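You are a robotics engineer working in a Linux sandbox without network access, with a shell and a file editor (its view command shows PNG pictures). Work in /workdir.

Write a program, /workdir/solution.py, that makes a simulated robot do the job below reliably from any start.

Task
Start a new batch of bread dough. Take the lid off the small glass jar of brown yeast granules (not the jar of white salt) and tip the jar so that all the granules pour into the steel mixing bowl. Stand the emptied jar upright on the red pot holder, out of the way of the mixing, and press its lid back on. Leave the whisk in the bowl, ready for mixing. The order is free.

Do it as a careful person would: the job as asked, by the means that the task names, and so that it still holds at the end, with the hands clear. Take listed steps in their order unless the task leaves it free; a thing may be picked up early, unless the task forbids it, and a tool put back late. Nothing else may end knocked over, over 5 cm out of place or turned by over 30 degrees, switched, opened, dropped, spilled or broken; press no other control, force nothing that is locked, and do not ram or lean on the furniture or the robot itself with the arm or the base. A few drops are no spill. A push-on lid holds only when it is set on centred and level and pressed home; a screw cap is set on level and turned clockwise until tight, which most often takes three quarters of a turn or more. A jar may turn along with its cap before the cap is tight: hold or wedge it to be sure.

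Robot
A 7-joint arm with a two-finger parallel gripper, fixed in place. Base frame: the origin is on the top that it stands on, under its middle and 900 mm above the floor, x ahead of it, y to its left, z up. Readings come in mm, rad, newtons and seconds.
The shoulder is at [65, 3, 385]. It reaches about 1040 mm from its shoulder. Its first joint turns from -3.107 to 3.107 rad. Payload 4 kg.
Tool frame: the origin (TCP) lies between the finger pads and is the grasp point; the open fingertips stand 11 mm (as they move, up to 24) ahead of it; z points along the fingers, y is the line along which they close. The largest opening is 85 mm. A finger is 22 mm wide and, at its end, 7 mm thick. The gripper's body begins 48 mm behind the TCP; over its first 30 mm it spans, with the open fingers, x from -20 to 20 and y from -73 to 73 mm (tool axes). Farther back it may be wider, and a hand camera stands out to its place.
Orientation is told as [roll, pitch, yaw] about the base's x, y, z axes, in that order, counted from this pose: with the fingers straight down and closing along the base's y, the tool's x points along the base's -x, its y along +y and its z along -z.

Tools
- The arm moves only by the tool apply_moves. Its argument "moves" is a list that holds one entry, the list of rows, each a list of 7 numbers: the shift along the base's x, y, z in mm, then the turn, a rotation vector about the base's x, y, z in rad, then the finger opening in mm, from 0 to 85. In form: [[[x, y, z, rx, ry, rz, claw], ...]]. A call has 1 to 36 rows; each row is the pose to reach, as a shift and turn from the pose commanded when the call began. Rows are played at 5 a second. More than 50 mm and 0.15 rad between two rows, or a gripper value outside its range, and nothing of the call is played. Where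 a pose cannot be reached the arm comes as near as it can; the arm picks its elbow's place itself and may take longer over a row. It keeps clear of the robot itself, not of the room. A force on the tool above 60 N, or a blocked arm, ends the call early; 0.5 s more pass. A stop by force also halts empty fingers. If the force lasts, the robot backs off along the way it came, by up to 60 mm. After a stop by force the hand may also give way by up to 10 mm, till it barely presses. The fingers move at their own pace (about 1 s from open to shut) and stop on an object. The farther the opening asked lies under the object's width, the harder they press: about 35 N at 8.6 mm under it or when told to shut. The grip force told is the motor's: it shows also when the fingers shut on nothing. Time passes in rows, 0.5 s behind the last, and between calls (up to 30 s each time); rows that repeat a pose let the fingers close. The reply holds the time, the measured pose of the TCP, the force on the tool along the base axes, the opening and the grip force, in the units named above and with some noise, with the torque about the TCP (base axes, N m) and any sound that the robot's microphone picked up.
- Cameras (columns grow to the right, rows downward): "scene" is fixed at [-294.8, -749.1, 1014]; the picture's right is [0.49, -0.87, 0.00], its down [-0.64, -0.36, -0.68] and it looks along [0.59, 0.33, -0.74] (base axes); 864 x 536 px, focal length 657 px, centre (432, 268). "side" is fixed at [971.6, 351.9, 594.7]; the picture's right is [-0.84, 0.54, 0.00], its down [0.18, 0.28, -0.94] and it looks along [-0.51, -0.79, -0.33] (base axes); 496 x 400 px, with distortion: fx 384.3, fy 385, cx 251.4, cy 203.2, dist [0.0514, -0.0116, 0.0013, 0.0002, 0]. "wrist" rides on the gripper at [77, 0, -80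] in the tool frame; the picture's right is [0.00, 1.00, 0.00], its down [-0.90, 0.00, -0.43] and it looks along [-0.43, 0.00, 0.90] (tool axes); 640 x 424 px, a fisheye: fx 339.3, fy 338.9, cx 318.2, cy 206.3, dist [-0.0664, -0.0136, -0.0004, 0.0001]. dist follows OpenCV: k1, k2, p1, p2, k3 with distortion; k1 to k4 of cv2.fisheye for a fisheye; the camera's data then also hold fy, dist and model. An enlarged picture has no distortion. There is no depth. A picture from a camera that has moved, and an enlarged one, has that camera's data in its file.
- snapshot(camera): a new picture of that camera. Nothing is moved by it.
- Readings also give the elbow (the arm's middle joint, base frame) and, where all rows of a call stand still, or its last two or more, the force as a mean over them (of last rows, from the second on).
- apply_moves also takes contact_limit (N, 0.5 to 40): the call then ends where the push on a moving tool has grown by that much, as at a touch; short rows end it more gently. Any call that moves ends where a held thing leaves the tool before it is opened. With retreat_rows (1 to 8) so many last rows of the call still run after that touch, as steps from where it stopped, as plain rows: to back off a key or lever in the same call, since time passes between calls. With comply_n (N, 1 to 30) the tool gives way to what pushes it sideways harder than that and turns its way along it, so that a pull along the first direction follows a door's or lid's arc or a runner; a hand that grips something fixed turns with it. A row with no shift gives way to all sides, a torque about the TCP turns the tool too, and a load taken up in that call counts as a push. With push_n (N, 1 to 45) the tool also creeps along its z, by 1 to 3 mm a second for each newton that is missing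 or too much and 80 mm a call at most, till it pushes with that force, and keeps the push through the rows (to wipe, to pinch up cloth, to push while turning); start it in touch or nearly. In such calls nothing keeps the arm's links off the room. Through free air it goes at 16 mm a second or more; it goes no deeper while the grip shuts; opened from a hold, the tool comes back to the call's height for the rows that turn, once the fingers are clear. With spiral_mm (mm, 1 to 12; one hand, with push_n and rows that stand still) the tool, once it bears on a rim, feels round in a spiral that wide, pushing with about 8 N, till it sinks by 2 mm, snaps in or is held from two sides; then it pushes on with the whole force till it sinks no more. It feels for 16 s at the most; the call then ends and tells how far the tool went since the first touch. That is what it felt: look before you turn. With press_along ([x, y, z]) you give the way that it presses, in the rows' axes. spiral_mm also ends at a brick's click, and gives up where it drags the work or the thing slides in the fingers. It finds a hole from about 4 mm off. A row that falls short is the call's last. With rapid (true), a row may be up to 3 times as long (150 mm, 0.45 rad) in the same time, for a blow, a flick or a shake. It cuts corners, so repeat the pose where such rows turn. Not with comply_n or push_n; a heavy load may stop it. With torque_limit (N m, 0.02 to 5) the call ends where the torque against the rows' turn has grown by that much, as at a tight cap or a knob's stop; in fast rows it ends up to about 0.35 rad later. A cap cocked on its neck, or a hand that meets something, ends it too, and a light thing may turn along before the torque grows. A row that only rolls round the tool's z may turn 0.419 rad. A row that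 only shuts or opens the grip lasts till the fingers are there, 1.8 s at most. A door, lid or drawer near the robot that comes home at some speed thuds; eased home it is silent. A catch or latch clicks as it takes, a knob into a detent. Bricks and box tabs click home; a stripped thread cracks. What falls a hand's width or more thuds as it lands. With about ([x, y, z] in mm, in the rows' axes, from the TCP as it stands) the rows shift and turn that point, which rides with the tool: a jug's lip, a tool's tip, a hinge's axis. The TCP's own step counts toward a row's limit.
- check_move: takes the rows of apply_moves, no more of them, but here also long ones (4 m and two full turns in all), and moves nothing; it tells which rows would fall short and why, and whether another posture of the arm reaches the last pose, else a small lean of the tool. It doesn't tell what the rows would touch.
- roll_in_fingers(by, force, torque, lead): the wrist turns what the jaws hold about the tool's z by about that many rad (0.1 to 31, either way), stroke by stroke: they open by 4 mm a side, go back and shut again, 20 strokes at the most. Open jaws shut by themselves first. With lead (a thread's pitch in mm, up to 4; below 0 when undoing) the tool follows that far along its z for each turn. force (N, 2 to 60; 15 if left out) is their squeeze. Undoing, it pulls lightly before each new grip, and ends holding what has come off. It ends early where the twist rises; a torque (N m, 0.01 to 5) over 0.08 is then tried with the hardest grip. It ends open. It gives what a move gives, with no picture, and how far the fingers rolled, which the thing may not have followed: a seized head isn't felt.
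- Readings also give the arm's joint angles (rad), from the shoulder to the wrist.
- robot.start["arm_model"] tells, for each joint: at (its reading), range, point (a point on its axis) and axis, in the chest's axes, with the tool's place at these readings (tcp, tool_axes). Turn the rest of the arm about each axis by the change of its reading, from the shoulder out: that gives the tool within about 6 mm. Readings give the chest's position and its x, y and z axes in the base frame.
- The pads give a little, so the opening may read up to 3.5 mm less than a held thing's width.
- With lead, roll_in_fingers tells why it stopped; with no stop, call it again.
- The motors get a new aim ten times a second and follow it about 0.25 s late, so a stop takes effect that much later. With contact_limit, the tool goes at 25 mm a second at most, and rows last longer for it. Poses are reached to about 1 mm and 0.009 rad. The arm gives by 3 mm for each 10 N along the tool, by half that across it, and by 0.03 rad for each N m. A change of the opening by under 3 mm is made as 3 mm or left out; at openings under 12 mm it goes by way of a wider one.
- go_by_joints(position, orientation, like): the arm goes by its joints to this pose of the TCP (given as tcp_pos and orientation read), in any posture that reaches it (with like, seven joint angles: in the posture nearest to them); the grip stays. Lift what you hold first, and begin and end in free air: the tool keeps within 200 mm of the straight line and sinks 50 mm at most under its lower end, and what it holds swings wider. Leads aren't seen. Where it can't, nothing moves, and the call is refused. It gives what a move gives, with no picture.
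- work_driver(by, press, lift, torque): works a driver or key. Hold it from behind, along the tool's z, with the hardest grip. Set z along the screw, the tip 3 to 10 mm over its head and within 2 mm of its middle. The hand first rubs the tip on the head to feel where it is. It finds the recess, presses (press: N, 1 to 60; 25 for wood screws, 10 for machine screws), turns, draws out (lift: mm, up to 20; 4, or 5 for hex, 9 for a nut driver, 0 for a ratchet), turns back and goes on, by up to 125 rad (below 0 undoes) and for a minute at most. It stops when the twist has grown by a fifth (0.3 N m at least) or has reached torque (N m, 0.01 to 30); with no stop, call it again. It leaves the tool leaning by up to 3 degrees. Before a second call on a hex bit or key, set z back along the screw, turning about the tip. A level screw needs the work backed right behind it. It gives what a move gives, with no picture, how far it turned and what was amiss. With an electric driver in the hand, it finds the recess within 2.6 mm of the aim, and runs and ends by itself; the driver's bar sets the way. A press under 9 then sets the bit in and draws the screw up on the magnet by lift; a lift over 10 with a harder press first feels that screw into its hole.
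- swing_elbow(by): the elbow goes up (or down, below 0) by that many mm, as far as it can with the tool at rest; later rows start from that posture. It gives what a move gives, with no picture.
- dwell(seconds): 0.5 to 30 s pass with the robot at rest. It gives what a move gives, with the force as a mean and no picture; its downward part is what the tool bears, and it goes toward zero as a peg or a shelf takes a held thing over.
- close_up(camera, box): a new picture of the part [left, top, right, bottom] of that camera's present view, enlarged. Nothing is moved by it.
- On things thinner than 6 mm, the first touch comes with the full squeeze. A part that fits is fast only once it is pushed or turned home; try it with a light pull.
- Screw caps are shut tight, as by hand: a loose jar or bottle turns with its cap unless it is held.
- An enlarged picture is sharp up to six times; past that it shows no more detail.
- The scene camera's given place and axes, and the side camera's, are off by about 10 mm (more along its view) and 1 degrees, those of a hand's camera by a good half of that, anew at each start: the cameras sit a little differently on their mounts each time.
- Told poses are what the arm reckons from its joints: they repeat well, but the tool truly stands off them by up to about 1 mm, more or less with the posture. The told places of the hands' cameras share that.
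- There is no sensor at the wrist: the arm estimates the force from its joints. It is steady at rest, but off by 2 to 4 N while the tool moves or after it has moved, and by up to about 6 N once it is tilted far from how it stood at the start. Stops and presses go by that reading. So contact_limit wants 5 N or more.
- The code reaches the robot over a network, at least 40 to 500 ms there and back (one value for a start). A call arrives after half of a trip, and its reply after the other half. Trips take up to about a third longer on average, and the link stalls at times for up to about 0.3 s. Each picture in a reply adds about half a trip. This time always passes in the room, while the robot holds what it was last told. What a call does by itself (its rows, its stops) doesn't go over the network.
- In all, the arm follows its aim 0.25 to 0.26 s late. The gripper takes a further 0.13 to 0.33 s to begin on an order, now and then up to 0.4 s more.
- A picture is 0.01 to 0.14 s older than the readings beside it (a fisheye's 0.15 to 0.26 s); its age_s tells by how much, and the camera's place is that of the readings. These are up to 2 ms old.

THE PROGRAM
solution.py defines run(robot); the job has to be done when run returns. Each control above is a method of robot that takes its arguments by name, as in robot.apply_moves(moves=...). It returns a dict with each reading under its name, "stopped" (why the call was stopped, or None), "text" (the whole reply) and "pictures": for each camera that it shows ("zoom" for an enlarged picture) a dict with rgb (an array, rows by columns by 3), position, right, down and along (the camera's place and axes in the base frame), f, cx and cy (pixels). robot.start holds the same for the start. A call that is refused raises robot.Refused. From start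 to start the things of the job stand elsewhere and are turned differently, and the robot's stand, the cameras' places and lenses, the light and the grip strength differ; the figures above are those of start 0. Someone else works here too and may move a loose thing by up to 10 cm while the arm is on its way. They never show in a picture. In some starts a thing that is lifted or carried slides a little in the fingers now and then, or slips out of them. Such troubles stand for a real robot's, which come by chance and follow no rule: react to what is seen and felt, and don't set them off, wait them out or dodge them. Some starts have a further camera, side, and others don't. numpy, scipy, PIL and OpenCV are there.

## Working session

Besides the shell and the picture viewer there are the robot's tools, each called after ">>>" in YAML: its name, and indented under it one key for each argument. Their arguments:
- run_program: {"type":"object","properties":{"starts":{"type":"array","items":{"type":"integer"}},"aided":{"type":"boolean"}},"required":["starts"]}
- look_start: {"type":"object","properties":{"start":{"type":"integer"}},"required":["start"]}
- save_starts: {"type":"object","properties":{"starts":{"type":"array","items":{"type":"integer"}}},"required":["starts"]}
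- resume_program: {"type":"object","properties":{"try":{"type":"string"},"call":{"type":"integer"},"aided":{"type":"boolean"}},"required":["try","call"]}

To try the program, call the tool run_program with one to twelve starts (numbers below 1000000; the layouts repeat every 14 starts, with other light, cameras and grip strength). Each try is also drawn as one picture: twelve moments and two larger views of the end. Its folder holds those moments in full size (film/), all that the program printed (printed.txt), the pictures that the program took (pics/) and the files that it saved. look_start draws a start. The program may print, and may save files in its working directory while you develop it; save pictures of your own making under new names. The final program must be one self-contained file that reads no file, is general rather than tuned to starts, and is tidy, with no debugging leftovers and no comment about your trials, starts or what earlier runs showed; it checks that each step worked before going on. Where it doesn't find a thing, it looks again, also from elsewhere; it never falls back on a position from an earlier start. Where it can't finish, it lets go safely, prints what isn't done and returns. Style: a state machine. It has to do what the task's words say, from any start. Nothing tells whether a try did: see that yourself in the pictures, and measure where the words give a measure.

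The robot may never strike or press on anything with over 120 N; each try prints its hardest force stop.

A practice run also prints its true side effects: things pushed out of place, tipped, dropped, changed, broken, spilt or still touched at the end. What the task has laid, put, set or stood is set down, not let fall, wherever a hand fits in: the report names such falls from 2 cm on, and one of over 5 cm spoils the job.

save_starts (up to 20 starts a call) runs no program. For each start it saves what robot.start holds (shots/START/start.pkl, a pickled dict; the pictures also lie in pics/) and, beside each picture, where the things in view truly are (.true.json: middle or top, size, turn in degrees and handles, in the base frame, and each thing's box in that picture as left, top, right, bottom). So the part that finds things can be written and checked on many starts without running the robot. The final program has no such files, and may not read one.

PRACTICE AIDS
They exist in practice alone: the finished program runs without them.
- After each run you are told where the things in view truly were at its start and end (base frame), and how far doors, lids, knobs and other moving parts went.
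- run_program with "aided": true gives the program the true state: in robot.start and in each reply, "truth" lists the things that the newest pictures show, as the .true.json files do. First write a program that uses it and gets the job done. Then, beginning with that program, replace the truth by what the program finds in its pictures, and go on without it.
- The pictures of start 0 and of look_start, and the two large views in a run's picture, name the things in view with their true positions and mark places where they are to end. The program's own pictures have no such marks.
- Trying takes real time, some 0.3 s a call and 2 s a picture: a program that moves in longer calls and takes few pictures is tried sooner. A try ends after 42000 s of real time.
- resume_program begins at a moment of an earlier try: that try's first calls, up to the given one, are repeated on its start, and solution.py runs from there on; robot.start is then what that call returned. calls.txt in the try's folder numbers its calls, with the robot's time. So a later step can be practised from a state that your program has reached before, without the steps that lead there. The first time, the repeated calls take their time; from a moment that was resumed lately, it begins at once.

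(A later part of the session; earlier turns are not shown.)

```bash
cd /workdir && ls dev dev/parts && wc -l dev/parts/* && cat dev/parts/1_model.py && cat dev/parts/2_vision.py
```

```text
dev:
__pycache__
aided.py
build.sh
calib.py
ds.py
ed.py
evalv.py
job.py
kin0.py
lib0.py
mont.py
motion.py
parts
parts_v1
plan0.py
tr.py

dev/parts:
1_model.py
2_vision.py
3_planning.py
4_job.py
  201 dev/parts/1_model.py
  211 dev/parts/2_vision.py
  190 dev/parts/3_planning.py
  576 dev/parts/4_job.py
 1178 total
"""Start a batch of bread dough: yeast into the bowl, jar closed on the pot holder, whisk in the bowl.

The program is a state machine (class Job). Each state looks for its thing just before it handles it,
and checks its result before it names the next state. Lengths are in mm, angles in rad, all in the
base frame unless a comment says otherwise.
"""
from collections import Counter
from dataclasses import dataclass
from itertools import cycle, product

import cv2
import numpy as np
from scipy.optimize import least_squares
from scipy.spatial.transform import Rotation

# The things of the job
JAR_RADIUS, JAR_HEIGHT = 34.3, 74.0
LID_RADIUS, LID_HEIGHT, LID_FLANGE = 35.0, 26.0, 16.0
CLOSED_HEIGHT = JAR_HEIGHT + LID_FLANGE
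PAD_HEIGHT, PAD_SIDE = 12.0, 182.0
BOWL_RADIUS, BOWL_HEIGHT = 125.0, 125.0
BOWL_SPHERE_RADIUS, BOWL_SPHERE_HEIGHT = 121.0, 110.0
HANDLE_RADIUS, HANDLE_HALF, HANDLE_HEIGHT = 10.5, 60.0, 14.0
WHISK_MIDDLE, HEAD_AT, HEAD_RADIUS, WHISK_RISE = 70.0, 195.0, 28.0, 0.065  # from the middle of the handle

# The robot
SHOULDER = np.array([60.0, 0.0, 385.0])
UPPER_ARM, FOREARM, HAND = 420.8, 314.3, 309.5
WRIST_NEAR, WRIST_FAR, WRIST_BEND, MAX_TWIST = 250.0, 733.0, 2.04, 2.7
SHOULDER_MOMENT = 3.58  # kg m that the shoulder carries without sagging
STAND = np.array([[-100.0, -155.0, 0.0], [118.0, 200.0, 110.0]])
CAMERA = np.array([77.0, 0.0, -80.0])  # tool frame
OPEN, SHUT, WHISK_OPENING = 85.0, 0.0, 38.0
LOOK_DOWN = 0.445  # the hand's tilt at which its camera looks straight down
SIDE_GRIP = np.radians(60)
FLICK_RADIUS = 530.0  # of the wrist, at which the arm lifts most briskly
TRAVEL_HEIGHT, WHISK_LIFT = 235.0, 160.0
JAR_SLIDE = 48.0  # so far the jar can slide down in the fingers and still be held

UP = np.array([0.0, 0.0, 1.0])
ZERO_POSE = np.diag([-1.0, 1.0, -1.0])


class Trouble(Exception):
    """A step did not work. The message says what was seen or felt."""


# ---------------------------------------------------------------- geometry

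def turn(vector):
    return Rotation.from_rotvec(vector).as_matrix()


def turn_between(R_from, R_to):
    return Rotation.from_matrix(R_to @ R_from.T).as_rotvec()


def wrap(angle):
    return (angle + np.pi) % (2 * np.pi) - np.pi


def heading(azimuth):
    return np.stack([np.cos(azimuth), np.sin(azimuth), np.zeros_like(azimuth, float)], -1)


def at(point, z):
    return np.array([point[0], point[1], z], float)


def apart(a, b):
    """Horizontal distance."""
    return np.hypot(a[..., 0] - b[..., 0], a[..., 1] - b[..., 1])


def polar(point):
    """Distance and azimuth from the arm's first axis."""
    return apart(point, SHOULDER), np.arctan2(point[..., 1] - SHOULDER[1], point[..., 0] - SHOULDER[0])


def hand_axes(azimuth, tilt, roll=0.0):
    """Tool axes with the fingers tilted from straight down toward an azimuth and the camera on top."""
    return turn([0, 0, azimuth]) @ turn([0, -tilt, 0]) @ np.diag([1.0, -1.0, -1.0]) @ turn([0, 0, roll])


def tip_ahead(opening):
    return np.interp(opening, [0, 40, 70, 85], [24, 23.5, 19, 11])


def tip_drop(R, opening):
    """How far the lowest corner of the fingertips lies under the TCP."""
    return -tip_ahead(opening) * R[2, 2] + 11 * abs(R[2, 0]) + (opening / 2 + 7) * abs(R[2, 1])


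def line(p0, R0, p1, R1, step, angle):
    spin = turn_between(R0, R1)
    n = max(1, int(np.ceil(max(np.linalg.norm(p1 - p0) / step, np.linalg.norm(spin) / angle))))
    return [(p0 + (p1 - p0) * i / n, turn(spin * i / n) @ R0) for i in range(1, n + 1)]


def arc(p0, R0, p1, R1, step, angle):
    """A path on which the wrist goes round the first axis, so that it stays within reach."""
    (r0, a0), (r1, a1) = polar(p0 - HAND * R0[:, 2]), polar(p1 - HAND * R1[:, 2])
    start = turn(-a0 * UP) @ R0
    spin = turn_between(start, turn(-a1 * UP) @ R1)

    def pose(t):
        azimuth = a0 + t * wrap(a1 - a0)
        R = turn(azimuth * UP) @ turn(t * spin) @ start
        return at(SHOULDER + (r0 + t * (r1 - r0)) * heading(azimuth) + HAND * R[:, 2], p0[2] + t * (p1[2] - p0[2])), R

    samples = [pose(t) for t in np.linspace(0, 1, 21)]
    pace = max(max(np.linalg.norm(q - p) / step, np.linalg.norm(turn_between(R, S)) / angle)
               for (p, R), (q, S) in zip(samples, samples[1:]))
    return [pose(t) for t in np.linspace(0, 1, int(20 * pace) + 2)[1:]]


# ---------------------------------------------------------------- what the arm can do

def elbow_up(p, R):
    """First, second and fourth joint with the elbow on top, and the span from shoulder to wrist."""
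    wrist = p - HAND * R[..., 2] - SHOULDER
    radius = np.hypot(wrist[..., 0], wrist[..., 1])
    span = np.hypot(radius, wrist[..., 2])
    d = np.clip(span, 120.0, UPPER_ARM + FOREARM - 0.1)
    q1 = np.arctan2(wrist[..., 1], wrist[..., 0])
    q2 = np.arctan2(radius, wrist[..., 2]) - np.arccos((UPPER_ARM**2 + d * d - FOREARM**2) / (2 * UPPER_ARM * d))
    q4 = np.pi - np.arccos((UPPER_ARM**2 + FOREARM**2 - d * d) / (2 * UPPER_ARM * FOREARM))
    return q1, q2, q4, span


def postures(p, R):
    """The two sets of joint angles for a pose with the elbow on top. They differ in how the wrist is bent."""
    q1, q2, q4, _ = elbow_up(p, R)
    rest = (turn([0, 0, q1]) @ turn([0, q2 + q4, 0])).T @ R @ np.diag([-1.0, -1.0, 1.0])
    a, b, c = np.arctan2(rest[1, 2], rest[0, 2]), np.arccos(np.clip(rest[2, 2], -1, 1)), np.arctan2(rest[2, 1], -rest[2, 0])
    return np.array([[q1, q2, 0, q4, -a, b, -c], [q1, q2, 0, q4, wrap(np.pi - a), -b, wrap(np.pi - c)]])


def best_posture(poses):
    """The joint angles in which to begin a path so that the wrist is least twisted on it, and that twist."""
    all_postures = [postures(p, R) for p, R in poses]
    options = []
    for first in all_postures[0]:
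        q, twist = first, np.zeros(2)
        for both in all_postures:
            q = q + min(wrap(both - q), key=np.linalg.norm)
            twist = np.maximum(twist, np.abs(q[[4, 6]]))
        options.append((first, twist))
    first, twist = min(options, key=lambda option: option[1] @ [1, 0.6] + 10 * (option[1].max() > MAX_TWIST))
    return first, twist.max()


def reach_margin(p, R, load=0.1):
    """About how many mm a pose lies within the arm's reach, the wrist's range and the shoulder's strength."""
    q1, q2, q4, span = elbow_up(p, R)
    fingers, outward = R[..., 2], heading(q1)
    forearm = np.sin(q2 + q4)[..., None] * outward + np.cos(q2 + q4)[..., None] * UP
    bend = np.arccos(np.clip((forearm * fingers).sum(-1), -1, 1))
    moment = ((2.19 + 0.42 * load) * np.sin(q2) + (1.01 + 0.31 * load) * np.sin(q2 + q4)
              + (0.36 + 0.31 * load) * (fingers * outward).sum(-1))
    off_axis = np.minimum(polar(p - HAND * fingers)[0] - 230, polar(p)[0] - 195)
    return np.min([WRIST_FAR - span, span - WRIST_NEAR, off_axis, 200 * (WRIST_BEND - bend),
                   240 * (SHOULDER_MOMENT - moment)], 0)


def lifted(p, R, z):
    """A position raised to at least z and drawn in as far as the arm's reach needs."""
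    p = at(p, max(p[2], z))
    wrist = p - HAND * R[:, 2] - SHOULDER
    radius, allowed = np.hypot(*wrist[:2]), np.sqrt(max((WRIST_FAR - 15) ** 2 - wrist[2] ** 2, 0.0))
    return p - at(wrist, 0) * max(0.0, 1 - allowed / radius)


def hand_spheres(opening):
    """Spheres (x, y, z, radius in the tool frame) that cover the fingers, the hand, its cameras and the wrist."""
    h = opening / 2
    fingers = [(h + 4, 10, 12), (h + 7, -12, 14), (0.55 * h + 29, -42, 20), (0.3 * h + 35, -66, 21)]
    spheres = [(0, side * y, z, r) for y, z, r in fingers for side in (1, -1)]
    spheres += [(0, 0, -85, 42), (0, 0, -120, 42)] + [(0, 0, -z, 48) for z in (160, 200, 240, 280, 310)]
    spheres += [(82, 0, -90, 24), (55, 0, -110, 15), (58, 25, -167, 28), (58, -25, -167, 28),
                (-45, 0, -98, 22), (-45, 0, -125, 22)]
    return np.array(spheres, float)


@dataclass
class Obstacles:
    """The bowl and upright cylinders (place, radius, height). The robot's stand always counts."""
    bowl: np.ndarray
    posts: tuple = ()

    def gap(self, p, R, spheres):
        """The least gap between the spheres of a hand at one or many poses and the obstacles."""
        centres = p[..., None, :] + np.einsum("...ij,kj->...ki", R, spheres[:, :3])
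        rho, z = apart(centres, self.bowl), centres[..., 2]
        gaps = [np.hypot(rho - BOWL_RADIUS, z - (BOWL_HEIGHT - 4)) - 5,
                np.where(z < BOWL_HEIGHT, np.abs(np.hypot(rho, z - BOWL_SPHERE_HEIGHT) - BOWL_SPHERE_RADIUS), np.inf),
                np.linalg.norm(centres - np.clip(centres, *STAND), axis=-1),
                np.where(spheres[:, 2] < -50, z, np.inf)]
        gaps += [np.hypot(np.maximum(apart(centres, place) - radius, 0), np.maximum(z - height, 0))
                 for place, radius, height in self.posts]
        return (np.min(gaps, 0) - spheres[:, 3]).min(-1)
# ---------------------------------------------------------------- pictures

@dataclass
class Sighting:
    place: np.ndarray
    azimuth: float = 0.0


class View:
    """A picture and its camera. A hand camera's mount error (shift, turn in the tool frame) is taken out."""

    def __init__(self, picture, hand=None, mount=np.zeros(6)):
        self.picture, self.hand = picture, hand  # hand: TCP, tool axes and opening
        self.doubt = 0.0 if mount.any() else 32.0  # how far off the camera's told place may be along its view
        tool = hand[1] if hand else np.eye(3)
        self.origin = np.array(picture["position"], float) + tool @ mount[:3]
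        self.axes = turn(tool @ mount[3:]) @ np.column_stack([picture[k] for k in ("right", "down", "along")])

    def pixels(self, points):
        picture = self.picture
        x, y, z = np.moveaxis((points - self.origin) @ self.axes, -1, 0)
        if picture.get("model") == "fisheye":
            off_axis = np.hypot(x, y) + 1e-9
            theta = np.minimum(np.arctan2(off_axis, z), 1.4)
            scale = theta * np.polyval([*picture["dist"][::-1], 1], theta**2) / off_axis
        else:
            scale = 1 / np.maximum(z, 1e-3)
        return picture["cx"] + picture["f"] * x * scale, picture["cy"] + picture.get("fy", picture["f"]) * y * scale

    def hidden(self, points):
        """Where the fingers are in the way."""
        tcp, tool, opening = self.hand
        origin, rays = (self.origin - tcp) @ tool, (points - self.origin) @ tool
        hidden = False
        for x, tip in ((-13, tip_ahead(opening) + 3), (0, tip_ahead(opening) + 3), (13, tip_ahead(opening) + 3), (22, -30)):
            share = (x - origin[0]) / np.minimum(rays[..., 0], -1e-6)
            y, z = np.abs(origin[1] + share * rays[..., 1]), origin[2] + share * rays[..., 2]
            inner = np.interp(z, [-60, -30], [-1, opening / 2 - 3])
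            outer = opening / 2 + np.interp(z, [-45, -25, -10], [42, 30, 14])
            hidden |= (share < 1) & (z < tip) & (y > inner) & (y < outer)
        return hidden

    def sample(self, points):
        """Colours at an array of points, and where the picture shows them."""
        rgb = np.asarray(self.picture["rgb"])
        u, v = (np.clip(c, -10, 5000).astype(np.float32) for c in self.pixels(points))
        seen = (u > 1) & (v > 1) & (u < rgb.shape[1] - 2) & (v < rgb.shape[0] - 2)
        if self.picture.get("model") == "fisheye":
            seen &= np.hypot(u - self.picture["cx"], v - self.picture["cy"]) < 0.93 * self.picture["f"]
        if self.hand:
            seen &= ~self.hidden(points)
        return cv2.remap(rgb.astype(np.float32), u, v, cv2.INTER_LINEAR, borderMode=cv2.BORDER_REPLICATE), seen

    def grain(self, point):
        """The size of a pixel at a point."""
        return np.linalg.norm(point - self.origin) / self.picture["f"]

    def box(self, point, half):
        """The part of the picture round a point, for a close-up."""
        u, v = self.pixels(point)
        size = half / self.grain(point)
        rows, columns = np.shape(self.picture["rgb"])[:2]
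        return [int(max(u - size, 0)), int(max(v - size, 0)), int(min(u + size, columns)), int(min(v + size, rows))]


def grid(centre, half, mm, axes=np.eye(3)):
    """Points of a square on a plane (the first two axes), as rows by columns by 3."""
    steps = mm * np.arange(-round(half / mm), round(half / mm) + 1)
    return centre + steps[None, :, None] * axes[:, 0] + steps[:, None, None] * axes[:, 1]


def blur(image, sigma):
    return cv2.GaussianBlur(image, (0, 0), sigma)


def tint(image):
    """Red against green and green against blue, as logarithms, so that brightness drops out."""
    logs = np.log(image + 6)
    return np.stack([logs[..., 0] - logs[..., 1], logs[..., 1] - logs[..., 2]], -1)


class Patch:
    """A level square of the scene as a view shows it, with the direction of its edges."""

    def __init__(self, view, centre, half, mm, faint=0.02):
        self.mm, self.points = mm, grid(centre, half, mm)
        self.image, seen = view.sample(self.points)
        self.seen = cv2.erode(seen.astype(np.float32), np.ones((5, 5)))
        logs = blur(np.log(self.image + 10), 0.9)
        slope = cv2.Sobel(logs, -1, 1, 0, scale=0.125) + 1j * cv2.Sobel(logs, -1, 0, 1, scale=0.125)
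        # Squaring makes dark-to-light and light-to-dark agree. A clear edge has length 1, whatever its contrast.
        self.edges = self.seen * (slope**2).sum(-1) / ((np.abs(slope)**2).sum(-1) + faint**2)

    def match(self, kernel, least=0.4):
        """How well the edges agree with a kernel of squared edge normals, at each place. Hidden parts are left out."""
        kernel = kernel / np.abs(kernel).sum()
        parts = [(self.edges.real, kernel.real), (self.edges.imag, kernel.imag), (self.seen, np.abs(kernel))]
        real, imaginary, shown = (cv2.filter2D(np.float32(a), -1, np.float32(k), borderType=cv2.BORDER_CONSTANT) for a, k in parts)
        return (real + imaginary) / np.sqrt(np.maximum(shown, least)) * (shown > least)

    def rings(self, *radii, width=0.0, least=0.4):
        x, y, _ = np.moveaxis(grid(np.zeros(3), max(radii) + 2 * (width + self.mm), self.mm), -1, 0)
        ring = sum(np.exp(-0.5 * ((np.hypot(x, y) - radius) / max(width, 0.7 * self.mm))**2) for radius in radii)
        return self.match(ring * np.exp(2j * np.arctan2(y, x)), least)

    def peaks(self, score, reach, floor, count=4):
        """The best places (with their scores) within reach of the middle."""
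        middle = self.points[len(score) // 2, len(score) // 2]
        top = (score == cv2.dilate(score, np.ones((9, 9)))) & (score > floor) & (apart(self.points, middle) <= reach)
        return sorted(zip(self.points[top], score[top]), key=lambda peak: -peak[1])[:count]


def fit_rim(view, centre, radius, spread, depth=0.0):
    """Fits a level circle to the outline of a disc so deep. Returns its centre and the share of the outline that fits."""
    normals = heading(np.linspace(0, 2 * np.pi, 120, endpoint=False))
    for span in (spread, 0.6 * spread, 0.4 * spread):
        step = min(max(view.grain(centre) / 2, 0.2), span / 6)
        offsets = step * np.arange(-round(span / step) - 3, round(span / step) + 4)
        rim = centre + radius * normals
        rim[:, 2] -= depth * (((view.origin - rim) * normals).sum(-1) > 0)
        image, seen = view.sample(rim[:, None] + offsets[:, None] * normals[:, None])
        slope = np.gradient(cv2.GaussianBlur(np.log(image + 10), (0, 0), 1.2, sigmaY=0.7), axis=1)[:, 3:-3]
        strength = np.linalg.norm(slope - 0.6 * slope.mean(-1, keepdims=True), axis=-1)
        weights = (strength / (strength.max(1, keepdims=True) + 1e-9))**6
        edge, seen = weights @ offsets[3:-3] / (weights.sum(1) + 1e-9), seen.all(1)
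        if seen.sum() < 30:
            return centre, 0.0
        rays = rim - view.origin
        effect = np.c_[normals[:, :2], -(rays * normals).sum(-1) / rays[:, 2]][seen]
        tolerance = max(0.5, 0.5 * view.grain(centre))
        fit = least_squares(lambda x: np.r_[effect @ x - edge[seen], 0.02 * x], np.zeros(3), loss="cauchy", f_scale=tolerance)
        centre = centre + fit.x
    return centre, np.mean(np.abs(fit.fun[:-3]) < 1.5 * tolerance)


def colour_in(view, centre, half):
    """Tint, brightness and its unevenness (both as logarithms) on a small level square."""
    image, seen = view.sample(grid(centre, half, half / 10))
    if seen.sum() < 50:
        return np.zeros(2), 0.0, 0.0
    light = np.log(image[seen].mean(-1) + 6)
    return np.median(tint(image[seen]), 0), np.median(light), light.std()


def lids(view, centre, reach):
    """The centres of the wooden discs at about the height of the centre, the clearest first."""
    step, found = 0.055 * (view.origin[2] - centre[2]), []
    for rise in step * np.arange(-(view.doubt // step), view.doubt // step + 1):
        patch = Patch(view, centre + rise * UP, reach + 45, np.clip(view.grain(centre), 1.2, 2.2))
        for place, score in patch.peaks(patch.rings(LID_RADIUS, width=1.2), reach + abs(rise), 0.25, 5):
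            top, share = fit_rim(view, place, LID_RADIUS, 4 + view.grain(place), LID_FLANGE)
            (red, yellow), _, uneven = colour_in(view, top, 20)
            DEBUG.append((place,score,top,share,red,yellow,uneven))
            if share > 0.65 and abs(top[2] - centre[2]) < 6 + step + view.doubt and yellow > 0.12 and -0.3 < red / yellow < 0.8:
                found.append((share + score, top))
    return [top for _, top in sorted(found, key=lambda lid: -lid[0])]


def find_lid(view, centre, reach):
    return next((Sighting(top) for top in lids(view, centre, reach)), None)


DEBUG=[]
def find_pad(view, centre, reach): pass
def find_bowl(view, centre, reach): pass
def find_closed_jar(view, centre, reach): pass
def find_open_jar(view, centre, reach): pass
def find_whisk(view, centre, reach): pass
def granules_left(view, jar): pass
def whisk_in_bowl(view, bowl): pass


class FreeWood:
    """Where the counter is bare wood, like that round a given place, and no known thing lies."""
    MM, HALF = 4.0, 440.0

    def __init__(self, view, place, posts):
        self.points = grid(at(place, 0), self.HALF, self.MM)
        image, seen = view.sample(self.points)
        colour = tint(blur(image, 1.0))
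        distance = apart(self.points, place)
        usual = np.median(colour[seen & (distance > 45) & (distance < 85)], 0)
        wood = seen & (np.linalg.norm(colour - usual, axis=-1) < 0.5 * np.linalg.norm(usual))
        wood = cv2.medianBlur(wood.astype(np.uint8), 5)
        for centre, radius, _ in posts:
            wood[apart(self.points, centre) < radius] = 0
        wood[[0, -1]] = wood[:, [0, -1]] = 0
        self.clear = self.MM * cv2.distanceTransform(wood, cv2.DIST_L2, 5)

    def room(self, places):
        """How far the places are from anything that is not bare wood."""
        cell = np.clip(np.rint((places - self.points[0, 0])[:, :2] / self.MM).astype(int), 0, len(self.clear) - 1)
        return self.clear[cell[:, 1], cell[:, 0]]

    def spots(self, room):
        return self.points[::3, ::3][self.clear[::3, ::3] > room]


def fit_mount(measures, lid):
    """The wrist camera's mount error and the misfit (mm), from several sightings of one lid."""
    def misfit(x):
        errors = [x[:3] / 30, x[3:6] / 0.035]
        for view, place in measures:
            true = View(view.picture, view.hand, x[:6])
            errors.append((true.origin + true.axes @ view.axes.T @ (place - view.origin) - [*x[6:], lid[2]]) * [1, 1, 0.3])
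        return np.concatenate(errors)

    fit = least_squares(misfit, np.r_[np.zeros(6), lid[:2]], x_scale=[1, 1, 1, 0.005, 0.005, 0.005, 1, 1])
    return fit.x[:6], np.abs(fit.fun[6:]).max()
```

```bash
cd /workdir && cat dev/parts/4_job.py
```

```text
# ---------------------------------------------------------------- the arm

@dataclass(eq=False)
class Thing:
    name: str
    find: object  # find(view, centre, reach) gives a Sighting or None
    top: float  # the height at which it is seen
    distance: float  # of the camera for a close look
    width: float = 0.0  # between the fingers
    place: np.ndarray = None
    azimuth: float = 0.0


class Arm:
    """Moves in absolute poses, and what the hand feels and hears."""

    def __init__(self, robot):
        self.robot, self.reply = robot, robot.start
        self.grip = OPEN
        self.held = self.taken_at = None
        self.sounds = ""

    @property
    def p(self):
        return np.array(self.reply["tcp_pos"], float)

    @property
    def R(self):
        return Rotation.from_euler("xyz", self.reply["orientation"]).as_matrix() @ ZERO_POSE

    @property
    def azimuth(self):
        return np.arctan2(self.R[0, 1], -self.R[1, 1])

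    def note(self, reply):
        self.reply = reply
        self.sounds += " ".join(part for part in reply["text"].splitlines() if part.startswith("heard"))
        if self.held and (reply["opening"] < self.held.width - 9 or "left the tool" in (reply["stopped"] or "")):
            lost, self.held = self.held, None
            lost.place = self.p
            raise Trouble(f"the {lost.name} has left the fingers")

    def play(self, poses, hold=0, may_touch=False, **options):
        """Follows poses. A stop is trouble unless a touch is expected."""
        for first in range(0, len(poses), 22):
            rows = [[*(p - self.p), *turn_between(self.R, R), self.grip] for p, R in poses[first:first + 22]]
            rows += rows[-1:] * (hold if first + 22 >= len(poses) else 0)
            self.note(self.robot.apply_moves(moves=[np.array(rows).tolist()], **options))
            if self.reply["stopped"] and may_touch:
                return
            if self.reply["stopped"]:
                raise Trouble(f"the arm was stopped: {self.reply['stopped']}")

    def straight(self, p, R=None, step=35.0, **options):
        self.play(line(self.p, self.R, p, self.R if R is None else R, step, 0.11), **options)

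    def lower(self, p, R, limit):
        """Goes slowly to a pose, but no further than a touch. Returns how far above the pose it ends."""
        self.straight(p, R, step=4.0, hold=1, may_touch=True, contact_limit=limit)
        return self.p[2] - p[2]

    def rise(self, z=TRAVEL_HEIGHT):
        if self.p[2] < z - 5:
            self.straight(lifted(self.p, self.R, min(z, self.p[2] + 70)), step=20.0)
        if self.p[2] < z - 5:
            self.straight(lifted(self.p, self.R, z))

    def go(self, p, R, over=TRAVEL_HEIGHT, like=None):
        """Goes to a pose in free air: directly if that is a short hop, else over all that is on the counter.

        An empty hand travels by the joints, which brings the arm into a known posture (like, if given).
        """
        turns_far = not self.held and np.linalg.norm(turn_between(self.R, R)) > 0.4
        if like is not None or turns_far or apart(p, self.p) > 150 or min(p[2], self.p[2]) < over - 85:
            self.rise(over)
            top = lifted(p, R, over)
            if self.held or not self.jump(top, R, best_posture([(top, R)])[0] if like is None else like):
                self.play(arc(self.p, self.R, top, R, 30.0, 0.1))
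        self.play(arc(self.p, self.R, p, R, 30.0, 0.1), hold=2)
        if np.linalg.norm(p - self.p) > 15:
            raise Trouble("the arm fell short of its aim")

    def come_over(self, p, R, later=()):
        """Goes to a pose above a grip, in the posture that suits that and the later poses."""
        self.go(p, R, like=best_posture([(p, R), *later])[0])

    def jump(self, p, R, like):
        orientation = Rotation.from_matrix(R @ ZERO_POSE.T).as_euler("xyz").tolist()
        try:
            self.note(self.robot.go_by_joints(position=p.tolist(), orientation=orientation, like=like.tolist()))
        except self.robot.Refused:
            return False
        return True

    def fingers(self, opening):
        self.grip, self.held = opening, None
        self.play([(self.p, self.R)], hold=2)

    def take(self, thing):
        self.fingers(SHUT)
        if abs(self.reply["opening"] - thing.width) > 5:
            raise Trouble(f"the fingers shut to {self.reply['opening']:.0f} mm, not to {thing.width:.0f}")
        self.held, self.taken_at = thing, (self.p, self.R)

    def let_go(self):
        """Opens, and draws the fingers clear without brushing what they held."""
        self.fingers(OPEN if self.reply["opening"] > 30 else WHISK_OPENING)
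        self.straight(self.p + 45 * UP - 20 * self.R[:, 2], step=12.0)

    def put_back(self):
        p, R = self.taken_at
        if apart(p, self.p) > 10:
            self.go(lifted(p, R, p[2] + 70), R)
        self.straight(p + (JAR_SLIDE + 6) * UP, R, step=25.0)
        self.lower(p - 4 * UP, R, 6)
        self.let_go()


# ---------------------------------------------------------------- the job

class Job:
    TRIES = 5
    # After trouble in a state: where to go on if the hand is empty, and where if the state is given up.
    # With its thing still in the hand, a state is tried again.
    AFTER_TROUBLE = {
        "survey": ("survey", "finish"),
        "calibrate": ("calibrate", "open_jar"),
        "open_jar": ("inspect_jar", "pick_whisk"),
        "park_lid": ("inspect_jar", "pick_whisk"),
        "inspect_jar": ("inspect_jar", "pick_whisk"),
        "grip_jar": ("grip_jar", "pick_whisk"),
        "pour": ("grip_jar", "pick_whisk"),
        "stand_jar": ("check_jar", "pick_whisk"),
        "check_jar": ("check_jar", "pick_whisk"),
        "fetch_lid": ("fetch_lid", "pick_whisk"),
        "set_lid": ("inspect_lid", "pick_whisk"),
        "inspect_lid": ("inspect_lid", "pick_whisk"),
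        "press_lid": ("inspect_lid", "pick_whisk"),
        "pick_whisk": ("pick_whisk", "finish"),
        "lay_whisk_nearer": ("pick_whisk", "finish"),
        "place_whisk": ("check_whisk", "finish"),
        "check_whisk": ("pick_whisk", "finish"),
    }
    GOALS = {
        "poured": "the yeast is not all in the bowl",
        "stood": "the jar does not stand on the pot holder",
        "closed": "the lid is not pressed back on",
        "whisk": "the whisk is not in the bowl",
    }
    # Length (mm) and added tilt of the quick lift that frees the lid, for one try after another.
    FLICKS = ((100, 0.0), (112, 0.12), (92, -0.1), (125, 0.2))

    def __init__(self, robot):
        self.robot, self.arm = robot, Arm(robot)
        self.state = "survey"
        self.mount = np.zeros(6)
        self.azimuth = 0.0  # in which the work lies
        self.closed_jar = Thing("yeast jar", find_closed_jar, CLOSED_HEIGHT, 200)
        self.jar = Thing("open jar", find_open_jar, JAR_HEIGHT, 210, 2 * JAR_RADIUS)
        self.lid = Thing("lid", find_lid, LID_HEIGHT, 240, 2 * LID_RADIUS)
        self.bowl = Thing("bowl", find_bowl, BOWL_HEIGHT, 290)
        self.pad = Thing("pot holder", find_pad, PAD_HEIGHT, 340)
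        self.whisk = Thing("whisk", find_whisk, HANDLE_HEIGHT + 4, 330, 2 * HANDLE_RADIUS)
        self.free = self.jar_in_hand = self.lid_in_hand = self.whisk_goal = None
        self.flicks = cycle(self.FLICKS)
        self.done = set()
        self.visits, self.failures = Counter(), Counter()

    def run(self):
        while self.state != "finish":
            self.visits[self.state] += 1
            try:
                if self.visits[self.state] > 2 * self.TRIES:
                    raise Trouble("it does not get any further")
                self.state = getattr(self, self.state)()
            except (Trouble, self.robot.Refused) as trouble:
                print(f"{self.state}: {trouble}")
                self.state = self.recover()
        self.get_clear(put_back=True, height=330)
        undone = [text for goal, text in self.GOALS.items() if goal not in self.done]
        print("Not done: " + "; ".join(undone) + "." if undone else "The job is done.")

    def recover(self):
        self.failures[self.state] += 1
        again, instead = self.AFTER_TROUBLE[self.state]
        give_up = self.failures[self.state] >= self.TRIES
        self.get_clear(put_back=give_up or self.state in ("open_jar", "lay_whisk_nearer", "place_whisk"))
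        if self.arm.held:
            return "finish" if give_up else self.state
        return instead if give_up else again

    def get_clear(self, put_back, height=TRAVEL_HEIGHT):
        """Brings the hand up into free air, and open unless it is to keep what it holds."""
        arm = self.arm
        for _ in range(2):
            try:
                if arm.held and put_back:
                    arm.put_back()
                elif not arm.held and arm.grip == SHUT:
                    arm.let_go()
                arm.rise(height)
                if not arm.held and arm.grip != OPEN:
                    arm.fingers(OPEN)
                return
            except (Trouble, self.robot.Refused) as trouble:
                print(f"on the way back: {trouble}")

    # ------------------------------------------------------------ looking

    def scene_view(self):
        return View(self.robot.snapshot(camera="scene")["pictures"]["scene"])

    def wrist_view(self):
        hand = self.arm.p, self.arm.R, self.arm.reply["opening"]
        return View(self.robot.snapshot(camera="wrist")["pictures"]["wrist"], hand, self.mount)

    def enlarged(self, view, point, half=55):
        return View(self.robot.close_up(camera="wrist", box=view.box(point, half))["pictures"]["zoom"], view.hand, self.mount)

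    def look(self, target, distance, tilt=LOOK_DOWN, azimuth=None, swing=0.0, ahead=0.0):
        """A wrist picture of a target, which shows so far ahead of the middle, clear of what is held."""
        p, R = viewpoint(target, distance, tilt, swing + (polar(target)[1] if azimuth is None else azimuth))
        self.arm.go(p - ahead * np.cross(UP, R[:, 1]), R)
        return self.wrist_view()

    def overview(self, tilt=LOOK_DOWN, offset=0.0):
        return self.look(at(SHOULDER + 660 * heading(self.azimuth + offset), 0), 600, tilt)

    def wide_views(self, tilt=LOOK_DOWN):
        yield self.overview(tilt)
        yield self.scene_view()
        for offset in (-0.45, 0.45, -1.1, 1.1):
            yield self.overview(tilt, offset)

    def seen_at(self, thing):
        """The point of a thing that its finder tells."""
        on_pad = thing is not self.pad and self.on_pad(thing.place, 0)
        return at(thing.place, thing.top + (PAD_HEIGHT if on_pad else 0.0))

    def on_pad(self, place, margin):
        if self.pad.place is None:
            return False
        return np.abs((place - self.pad.place) @ turn(self.pad.azimuth * UP))[:2].max() < PAD_SIDE / 2 - margin

    def spot(self, thing, view, centre=None, reach=130.0):
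        """Looks for a thing in a view, round a centre or anywhere, and notes where it is."""
        if centre is None:
            centre, reach = at(SHOULDER + 450 * heading(self.azimuth), thing.top), 750.0
        found = thing.find(view, centre, reach)
        if found:
            thing.place, thing.azimuth = found.place, found.azimuth
        return found is not None

    def locate(self, thing, tilt=LOOK_DOWN, azimuth=None, ahead=0.0):
        """Finds a thing from close by: where it last was, else by way of wide views. Returns the close view."""
        wide = self.wide_views(tilt)
        misses = 0
        for _ in range(12):
            if thing.place is not None and misses < 2:
                aim = self.seen_at(thing)
                view = self.look(aim, thing.distance + 70 * misses, tilt, azimuth, 0.5 * misses, ahead)
                if not self.spot(thing, view, aim):
                    misses += 1
                elif apart(thing.place, aim) < 0.08 * thing.distance and aim[2] == self.seen_at(thing)[2]:
                    return view
            elif any(self.spot(thing, view) for view in wide):
                misses = 0
            else:
                break
        raise Trouble(f"the {thing.name} is not to be seen")

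    def last_look(self, thing, tolerance, must_show=True):
        """Just before the hand comes down: is the thing still where it was seen?"""
        aim, azimuth = self.seen_at(thing), thing.azimuth
        if self.failures[self.state] > 2:
            return
        if not self.spot(thing, self.wrist_view(), aim):
            if must_show:
                raise Trouble(f"the {thing.name} is not under the hand")
        elif apart(thing.place, aim) > tolerance or (thing is self.whisk and abs(wrap(thing.azimuth - azimuth)) > 0.12):
            raise Trouble(f"the {thing.name} is {apart(thing.place, aim):.0f} mm from where it was seen")
        thing.place, thing.azimuth = aim, azimuth

    def obstacles(self, *things):
        posts = []
        for thing in things:
            if thing is self.whisk and thing.place is not None:
                posts += self.lying_whisk().posts()
            elif thing.place is not None:
                posts.append((thing.place, LID_RADIUS + 2, self.seen_at(thing)[2] + (LID_FLANGE if thing is self.jar else 0)))
        return Obstacles(self.bowl.place, tuple(posts))

    def lying_whisk(self):
        return Whisk(self.whisk.place - WHISK_MIDDLE * heading(self.whisk.azimuth), self.whisk.azimuth)

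    def map_free_wood(self, view, *things):
        posts = self.obstacles(*things).posts + ((self.bowl.place, BOWL_RADIUS, 0), (self.pad.place, PAD_SIDE / 2, 0))
        self.free = FreeWood(view, self.closed_jar.place, posts)

    # ------------------------------------------------------------ states: getting to know the scene

    def survey(self):
        scene = self.scene_view()
        for thing in (self.bowl, self.pad):
            if self.spot(thing, scene):
                self.azimuth = polar(thing.place)[1]
                break
        missing = [self.closed_jar, self.bowl, self.pad, self.whisk]
        for view in self.wide_views():
            missing = [thing for thing in missing if not self.spot(thing, view)]
            if all(thing is self.whisk for thing in missing):
                self.azimuth = polar(self.closed_jar.place)[1]
                self.map_free_wood(view, self.closed_jar, self.whisk)
                return "calibrate"
        raise Trouble("not to be seen: " + ", ".join(thing.name for thing in missing))

    def calibrate(self):
        """A slanting look shows what the jar holds. Its lid, seen in several ways, shows how the camera really sits."""
        self.locate(self.closed_jar, SIDE_GRIP)
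        lid = self.seen_at(self.closed_jar)
        measures = []
        for distance, tilt, swing in ((200, 0.75, 0), (200, LOOK_DOWN, -1.2), (380, LOOK_DOWN, 0), (200, LOOK_DOWN, 1.2)):
            aim = lid + distance * np.tan(tilt - LOOK_DOWN) * heading(self.azimuth)
            view = self.enlarged(self.look(aim, distance, tilt, swing=swing), lid)
            found = find_lid(view, lid, 18.0)
            if not found:
                raise Trouble("the lid is no longer where it was")
            measures.append((view, found.place))
        mount, misfit = fit_mount(measures, lid)
        if misfit > 2.0:
            raise Trouble(f"the views of the lid disagree by {misfit:.1f} mm")
        self.mount = mount
        return "open_jar"

    # ------------------------------------------------------------ states: opening and pouring

    def open_jar(self):
        """The jar is too light to stay down in a slow pull, so the lid is lifted quickly."""
        arm = self.arm
        self.locate(self.closed_jar)
        lid = self.seen_at(self.closed_jar)
        length, lean = next(self.flicks)
        tilt = np.clip((polar(lid)[0] - FLICK_RADIUS) / HAND, -0.1, 0.55) + lean
        azimuth, _ = plan_upright(lid, tilt, self.obstacles())
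        R = hand_axes(azimuth, tilt)
        p = lid - 7 * UP - 12 * R[:, 2]
        arm.come_over(p + 70 * UP, R)
        arm.straight(p + 26 * UP, R, hold=2)
        self.last_look(self.closed_jar, 4.0)
        if arm.lower(p, R, 8) > 4:
            raise Trouble("the fingers met something above the lid's edge")
        arm.take(self.lid)
        self.jar.place = lid
        arm.straight(arm.p + length * UP, step=150.0, hold=2, rapid=True)
        if "pop" not in arm.sounds:
            raise Trouble("the lid has not come off")
        return "park_lid"

    def park_lid(self):
        arm = self.arm
        tilt = np.arcsin(arm.taken_at[1][2, 0])
        if self.failures["park_lid"]:
            self.map_free_wood(self.overview(), self.jar, self.whisk)
        spot, azimuth = plan_parking(self.free, self.jar.place, tilt, self.obstacles(self.jar, self.whisk), arm.azimuth)
        R = hand_axes(azimuth, tilt)
        p = at(spot, LID_HEIGHT - 7) - 12 * R[:, 2]
        arm.go(at(p, 190), R)
        arm.straight(p + 18 * UP, R, step=25.0)
        if arm.lower(p - 5 * UP, R, 6) > 18:
            raise Trouble("something lies where the lid was to go")
        arm.let_go()
        self.lid.place = spot
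        return "grip_jar"

    def inspect_jar(self):
        """After trouble with the lid: is it on the jar or off it?"""
        top = self.seen_at(self.closed_jar)
        view = self.look(top, 260)
        if self.spot(self.closed_jar, view, top) or not self.spot(self.jar, view, top - LID_FLANGE * UP):
            return "open_jar"
        self.spot(self.lid, view, at(top, LID_HEIGHT), 200.0)
        return "grip_jar"

    def grip_jar(self):
        arm = self.arm
        self.locate(self.jar)
        foot = self.seen_at(self.jar) - JAR_HEIGHT * UP
        azimuth, _ = plan_upright(foot + 40 * UP, SIDE_GRIP, self.obstacles(self.lid, self.whisk))
        R = hand_axes(azimuth, SIDE_GRIP)
        p = foot + 39 * UP - 2 * R[:, 2]
        arm.come_over(p + 125 * UP - 25 * heading(azimuth), R)
        arm.straight(p + 58 * UP - 20 * heading(azimuth), R, hold=2)
        self.last_look(self.jar, 6.0)
        if arm.lower(p, R, 8) > 5:
            raise Trouble("the fingers met something above the jar's side")
        arm.take(self.jar)
        self.jar_in_hand = R.T @ (foot - arm.p), R.T
        self.done.discard("stood")
        return "stand_jar" if "poured" in self.done else "pour"

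    def pour(self):
        arm = self.arm
        self.locate(self.bowl, SIDE_GRIP)
        poses = plan_pour(self.bowl.place, *self.jar_in_hand)
        start, upright = poses[0]
        arm.go(at(self.bowl.place - 100 * heading(polar(start)[1]), TRAVEL_HEIGHT), upright)
        self.last_look(self.bowl, 15.0, must_show=False)
        arm.straight(at(start, max(start[2], TRAVEL_HEIGHT)), upright, step=25.0)
        arm.straight(start, upright, step=15.0)
        try:
            arm.play(poses[1:], hold=6)
        finally:
            if arm.held:
                reached = np.argmin([np.linalg.norm(turn_between(arm.R, R)) for _, R in poses])
                arm.play(poses[reached::-2] + poses[:1])
        self.done.add("poured")
        return "stand_jar"

    # ------------------------------------------------------------ states: putting the jar away

    def stand_jar(self):
        arm = self.arm
        self.locate(self.pad, SIDE_GRIP, plan_upright(at(self.pad.place, 52), SIDE_GRIP, self.obstacles())[0], ahead=30.0)
        spot, azimuth = plan_standing(self.pad.place, self.obstacles(self.lid), arm.azimuth)
        R = hand_axes(azimuth, SIDE_GRIP)
        p = spot - R @ self.jar_in_hand[0]
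        arm.go(at(p, 200), R)
        arm.straight(p + (JAR_SLIDE + 12) * UP, R, step=25.0, hold=2)
        self.last_look(self.pad, 25.0, must_show=False)
        if arm.lower(p - 16 * UP, R, 6) > JAR_SLIDE + 22:
            raise Trouble("something lies on the pot holder")
        arm.let_go()
        self.jar.place = spot
        return "check_jar"

    def check_jar(self):
        view = self.locate(self.jar)
        self.spot(self.pad, view, self.seen_at(self.pad))
        rim = self.seen_at(self.jar)
        if not self.on_pad(rim, JAR_RADIUS):
            print("The jar stands beside the pot holder or on its edge.")
            return "grip_jar"
        self.done.add("stood")
        if granules_left(self.enlarged(view, rim), rim):
            print("There are still granules in the jar.")
            self.done.discard("poured")
            if self.visits["pour"] < 3:
                return "grip_jar"
        return "fetch_lid"

    def fetch_lid(self):
        arm = self.arm
        self.locate(self.lid)
        top = self.seen_at(self.lid)
        azimuth, _ = plan_upright(top + 8 * UP, LOOK_DOWN, self.obstacles(self.jar, self.whisk))
        R = hand_axes(azimuth, LOOK_DOWN)
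        p = top + (tip_drop(R, 2 * LID_RADIUS) - LID_FLANGE + 2.5) * UP - heading(azimuth)
        arm.go(at(p, 160), R)
        arm.straight(p + 22 * UP, R, step=25.0, hold=2)
        self.last_look(self.lid, 4.0)
        if arm.lower(p, R, 8) > 4:
            raise Trouble("the fingers met something above the lid's edge")
        arm.take(self.lid)
        self.lid_in_hand = R.T @ (top - arm.p)
        return "set_lid"

    def set_lid(self):
        arm = self.arm
        azimuth, _ = plan_upright(at(self.jar.place, 110), LOOK_DOWN, self.obstacles(), arm.azimuth)
        view = self.locate(self.jar, azimuth=azimuth, ahead=55.0)
        rim = self.seen_at(self.jar)
        self.spot(self.jar, self.enlarged(view, rim), rim, 8.0)
        found = find_lid(view, arm.p + arm.R @ self.lid_in_hand, 12.0)
        if not found:
            arm.put_back()
            raise Trouble("the lid has shifted in the fingers")
        R = hand_axes(azimuth, LOOK_DOWN)
        p = self.seen_at(self.jar) + LID_FLANGE * UP - R @ arm.R.T @ (found.place - arm.p)
        arm.go(p + 50 * UP, R)
        arm.straight(p + 18 * UP, R, step=12.0, hold=2)
        arm.sounds = ""
        if arm.lower(p - 3 * UP, R, 8) > 9:
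            raise Trouble("the lid rests on the jar's rim")
        arm.let_go()
        return "inspect_lid"

    def inspect_lid(self):
        """Is the lid in the jar's mouth?"""
        top = self.seen_at(self.jar) + LID_FLANGE * UP
        found = find_lid(self.look(top, 200), top, 130.0)
        if not found:
            return "fetch_lid"
        self.lid.place = found.place
        return "press_lid"

    def press_lid(self):
        arm = self.arm
        azimuth, _ = plan_upright(at(self.lid.place, 125), LOOK_DOWN, self.obstacles(), arm.azimuth)
        R = hand_axes(azimuth, LOOK_DOWN)
        p = at(self.lid.place, self.seen_at(self.jar)[2] + LID_FLANGE + tip_drop(R, SHUT))
        arm.go(p + 35 * UP, R)
        arm.fingers(SHUT)
        arm.straight(p + 10 * UP, R)
        arm.lower(p - 18 * UP, R, 28 if self.failures["press_lid"] == 0 else 40)
        arm.straight(p + 40 * UP, R, step=15.0)
        arm.fingers(OPEN)
        if "snap" not in arm.sounds:
            raise Trouble("the lid has not snapped in")
        self.done.add("closed")
        return "pick_whisk"

    # ------------------------------------------------------------ states: the whisk

    def pick_whisk(self):
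        arm = self.arm
        self.map_free_wood(self.overview(), self.jar, self.lid)
        self.locate(self.bowl)
        self.locate(self.whisk)
        whisk, obstacles = self.lying_whisk(), self.obstacles(self.jar)
        grips = whisk_grips(whisk, obstacles)
        state, plans = "place_whisk", [plan for grip in grips if (plan := plan_whisk_in_bowl(grip, obstacles))]
        if not plans:
            state, plans = "lay_whisk_nearer", plan_whisk_nearer(grips[:10], whisk, self.free, obstacles)
        if not plans:
            raise Trouble("there is no way to take the whisk to the bowl")
        _, grip, *self.whisk_goal = sorted(plans, key=lambda plan: -plan[0])[self.failures[state] // 2 % len(plans)]
        arm.go(lifted(grip.p, grip.R, 160), grip.R, like=grip.way_to(*self.whisk_goal)[0])
        arm.straight(grip.p + 70 * UP, grip.R, step=25.0)
        arm.straight(grip.p + 40 * UP, grip.R, step=15.0, hold=2)
        self.last_look(self.whisk, 6.0)
        arm.fingers(WHISK_OPENING)
        if arm.lower(grip.p, grip.R, 8) > 5:
            raise Trouble("the fingers met something above the whisk's handle")
        arm.take(self.whisk)
        return state

    def lay_whisk_nearer(self):
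        """A far bowl is reached only with an upright grip, which the arm manages only close by."""
        arm = self.arm
        p, R = self.whisk_goal
        arm.go(lifted(p, R, 160), R)
        arm.straight(p + 20 * UP, R, step=25.0)
        if arm.lower(p - 2 * UP, R, 6) > 20:
            raise Trouble("something lies where the whisk was to go")
        arm.let_go()
        arm.rise(165)
        arm.fingers(OPEN)
        self.whisk.place = p
        return "pick_whisk"

    def place_whisk(self):
        arm = self.arm
        p, R = self.whisk_goal
        arm.go(lifted(p, R, p[2] + WHISK_LIFT), R, over=p[2] + WHISK_LIFT)
        self.last_look(self.bowl, 15.0, must_show=False)
        arm.straight(p + 110 * UP, R, step=20.0)
        arm.straight(p + 30 * UP, R, step=15.0)
        if arm.lower(p, R, 7) > 20:
            raise Trouble("the whisk or the hand met something above the bowl")
        arm.fingers(WHISK_OPENING)
        arm.straight(arm.p + 10 * UP - 40 * R[:, 2], step=10.0)
        arm.rise(300)
        arm.fingers(OPEN)
        return "check_whisk"

    def check_whisk(self):
        if not whisk_in_bowl(self.locate(self.bowl), self.seen_at(self.bowl)):
            raise Trouble("the whisk is not seen in the bowl")
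        self.done.add("whisk")
        return "finish"


def run(robot):
    Job(robot).run()
```

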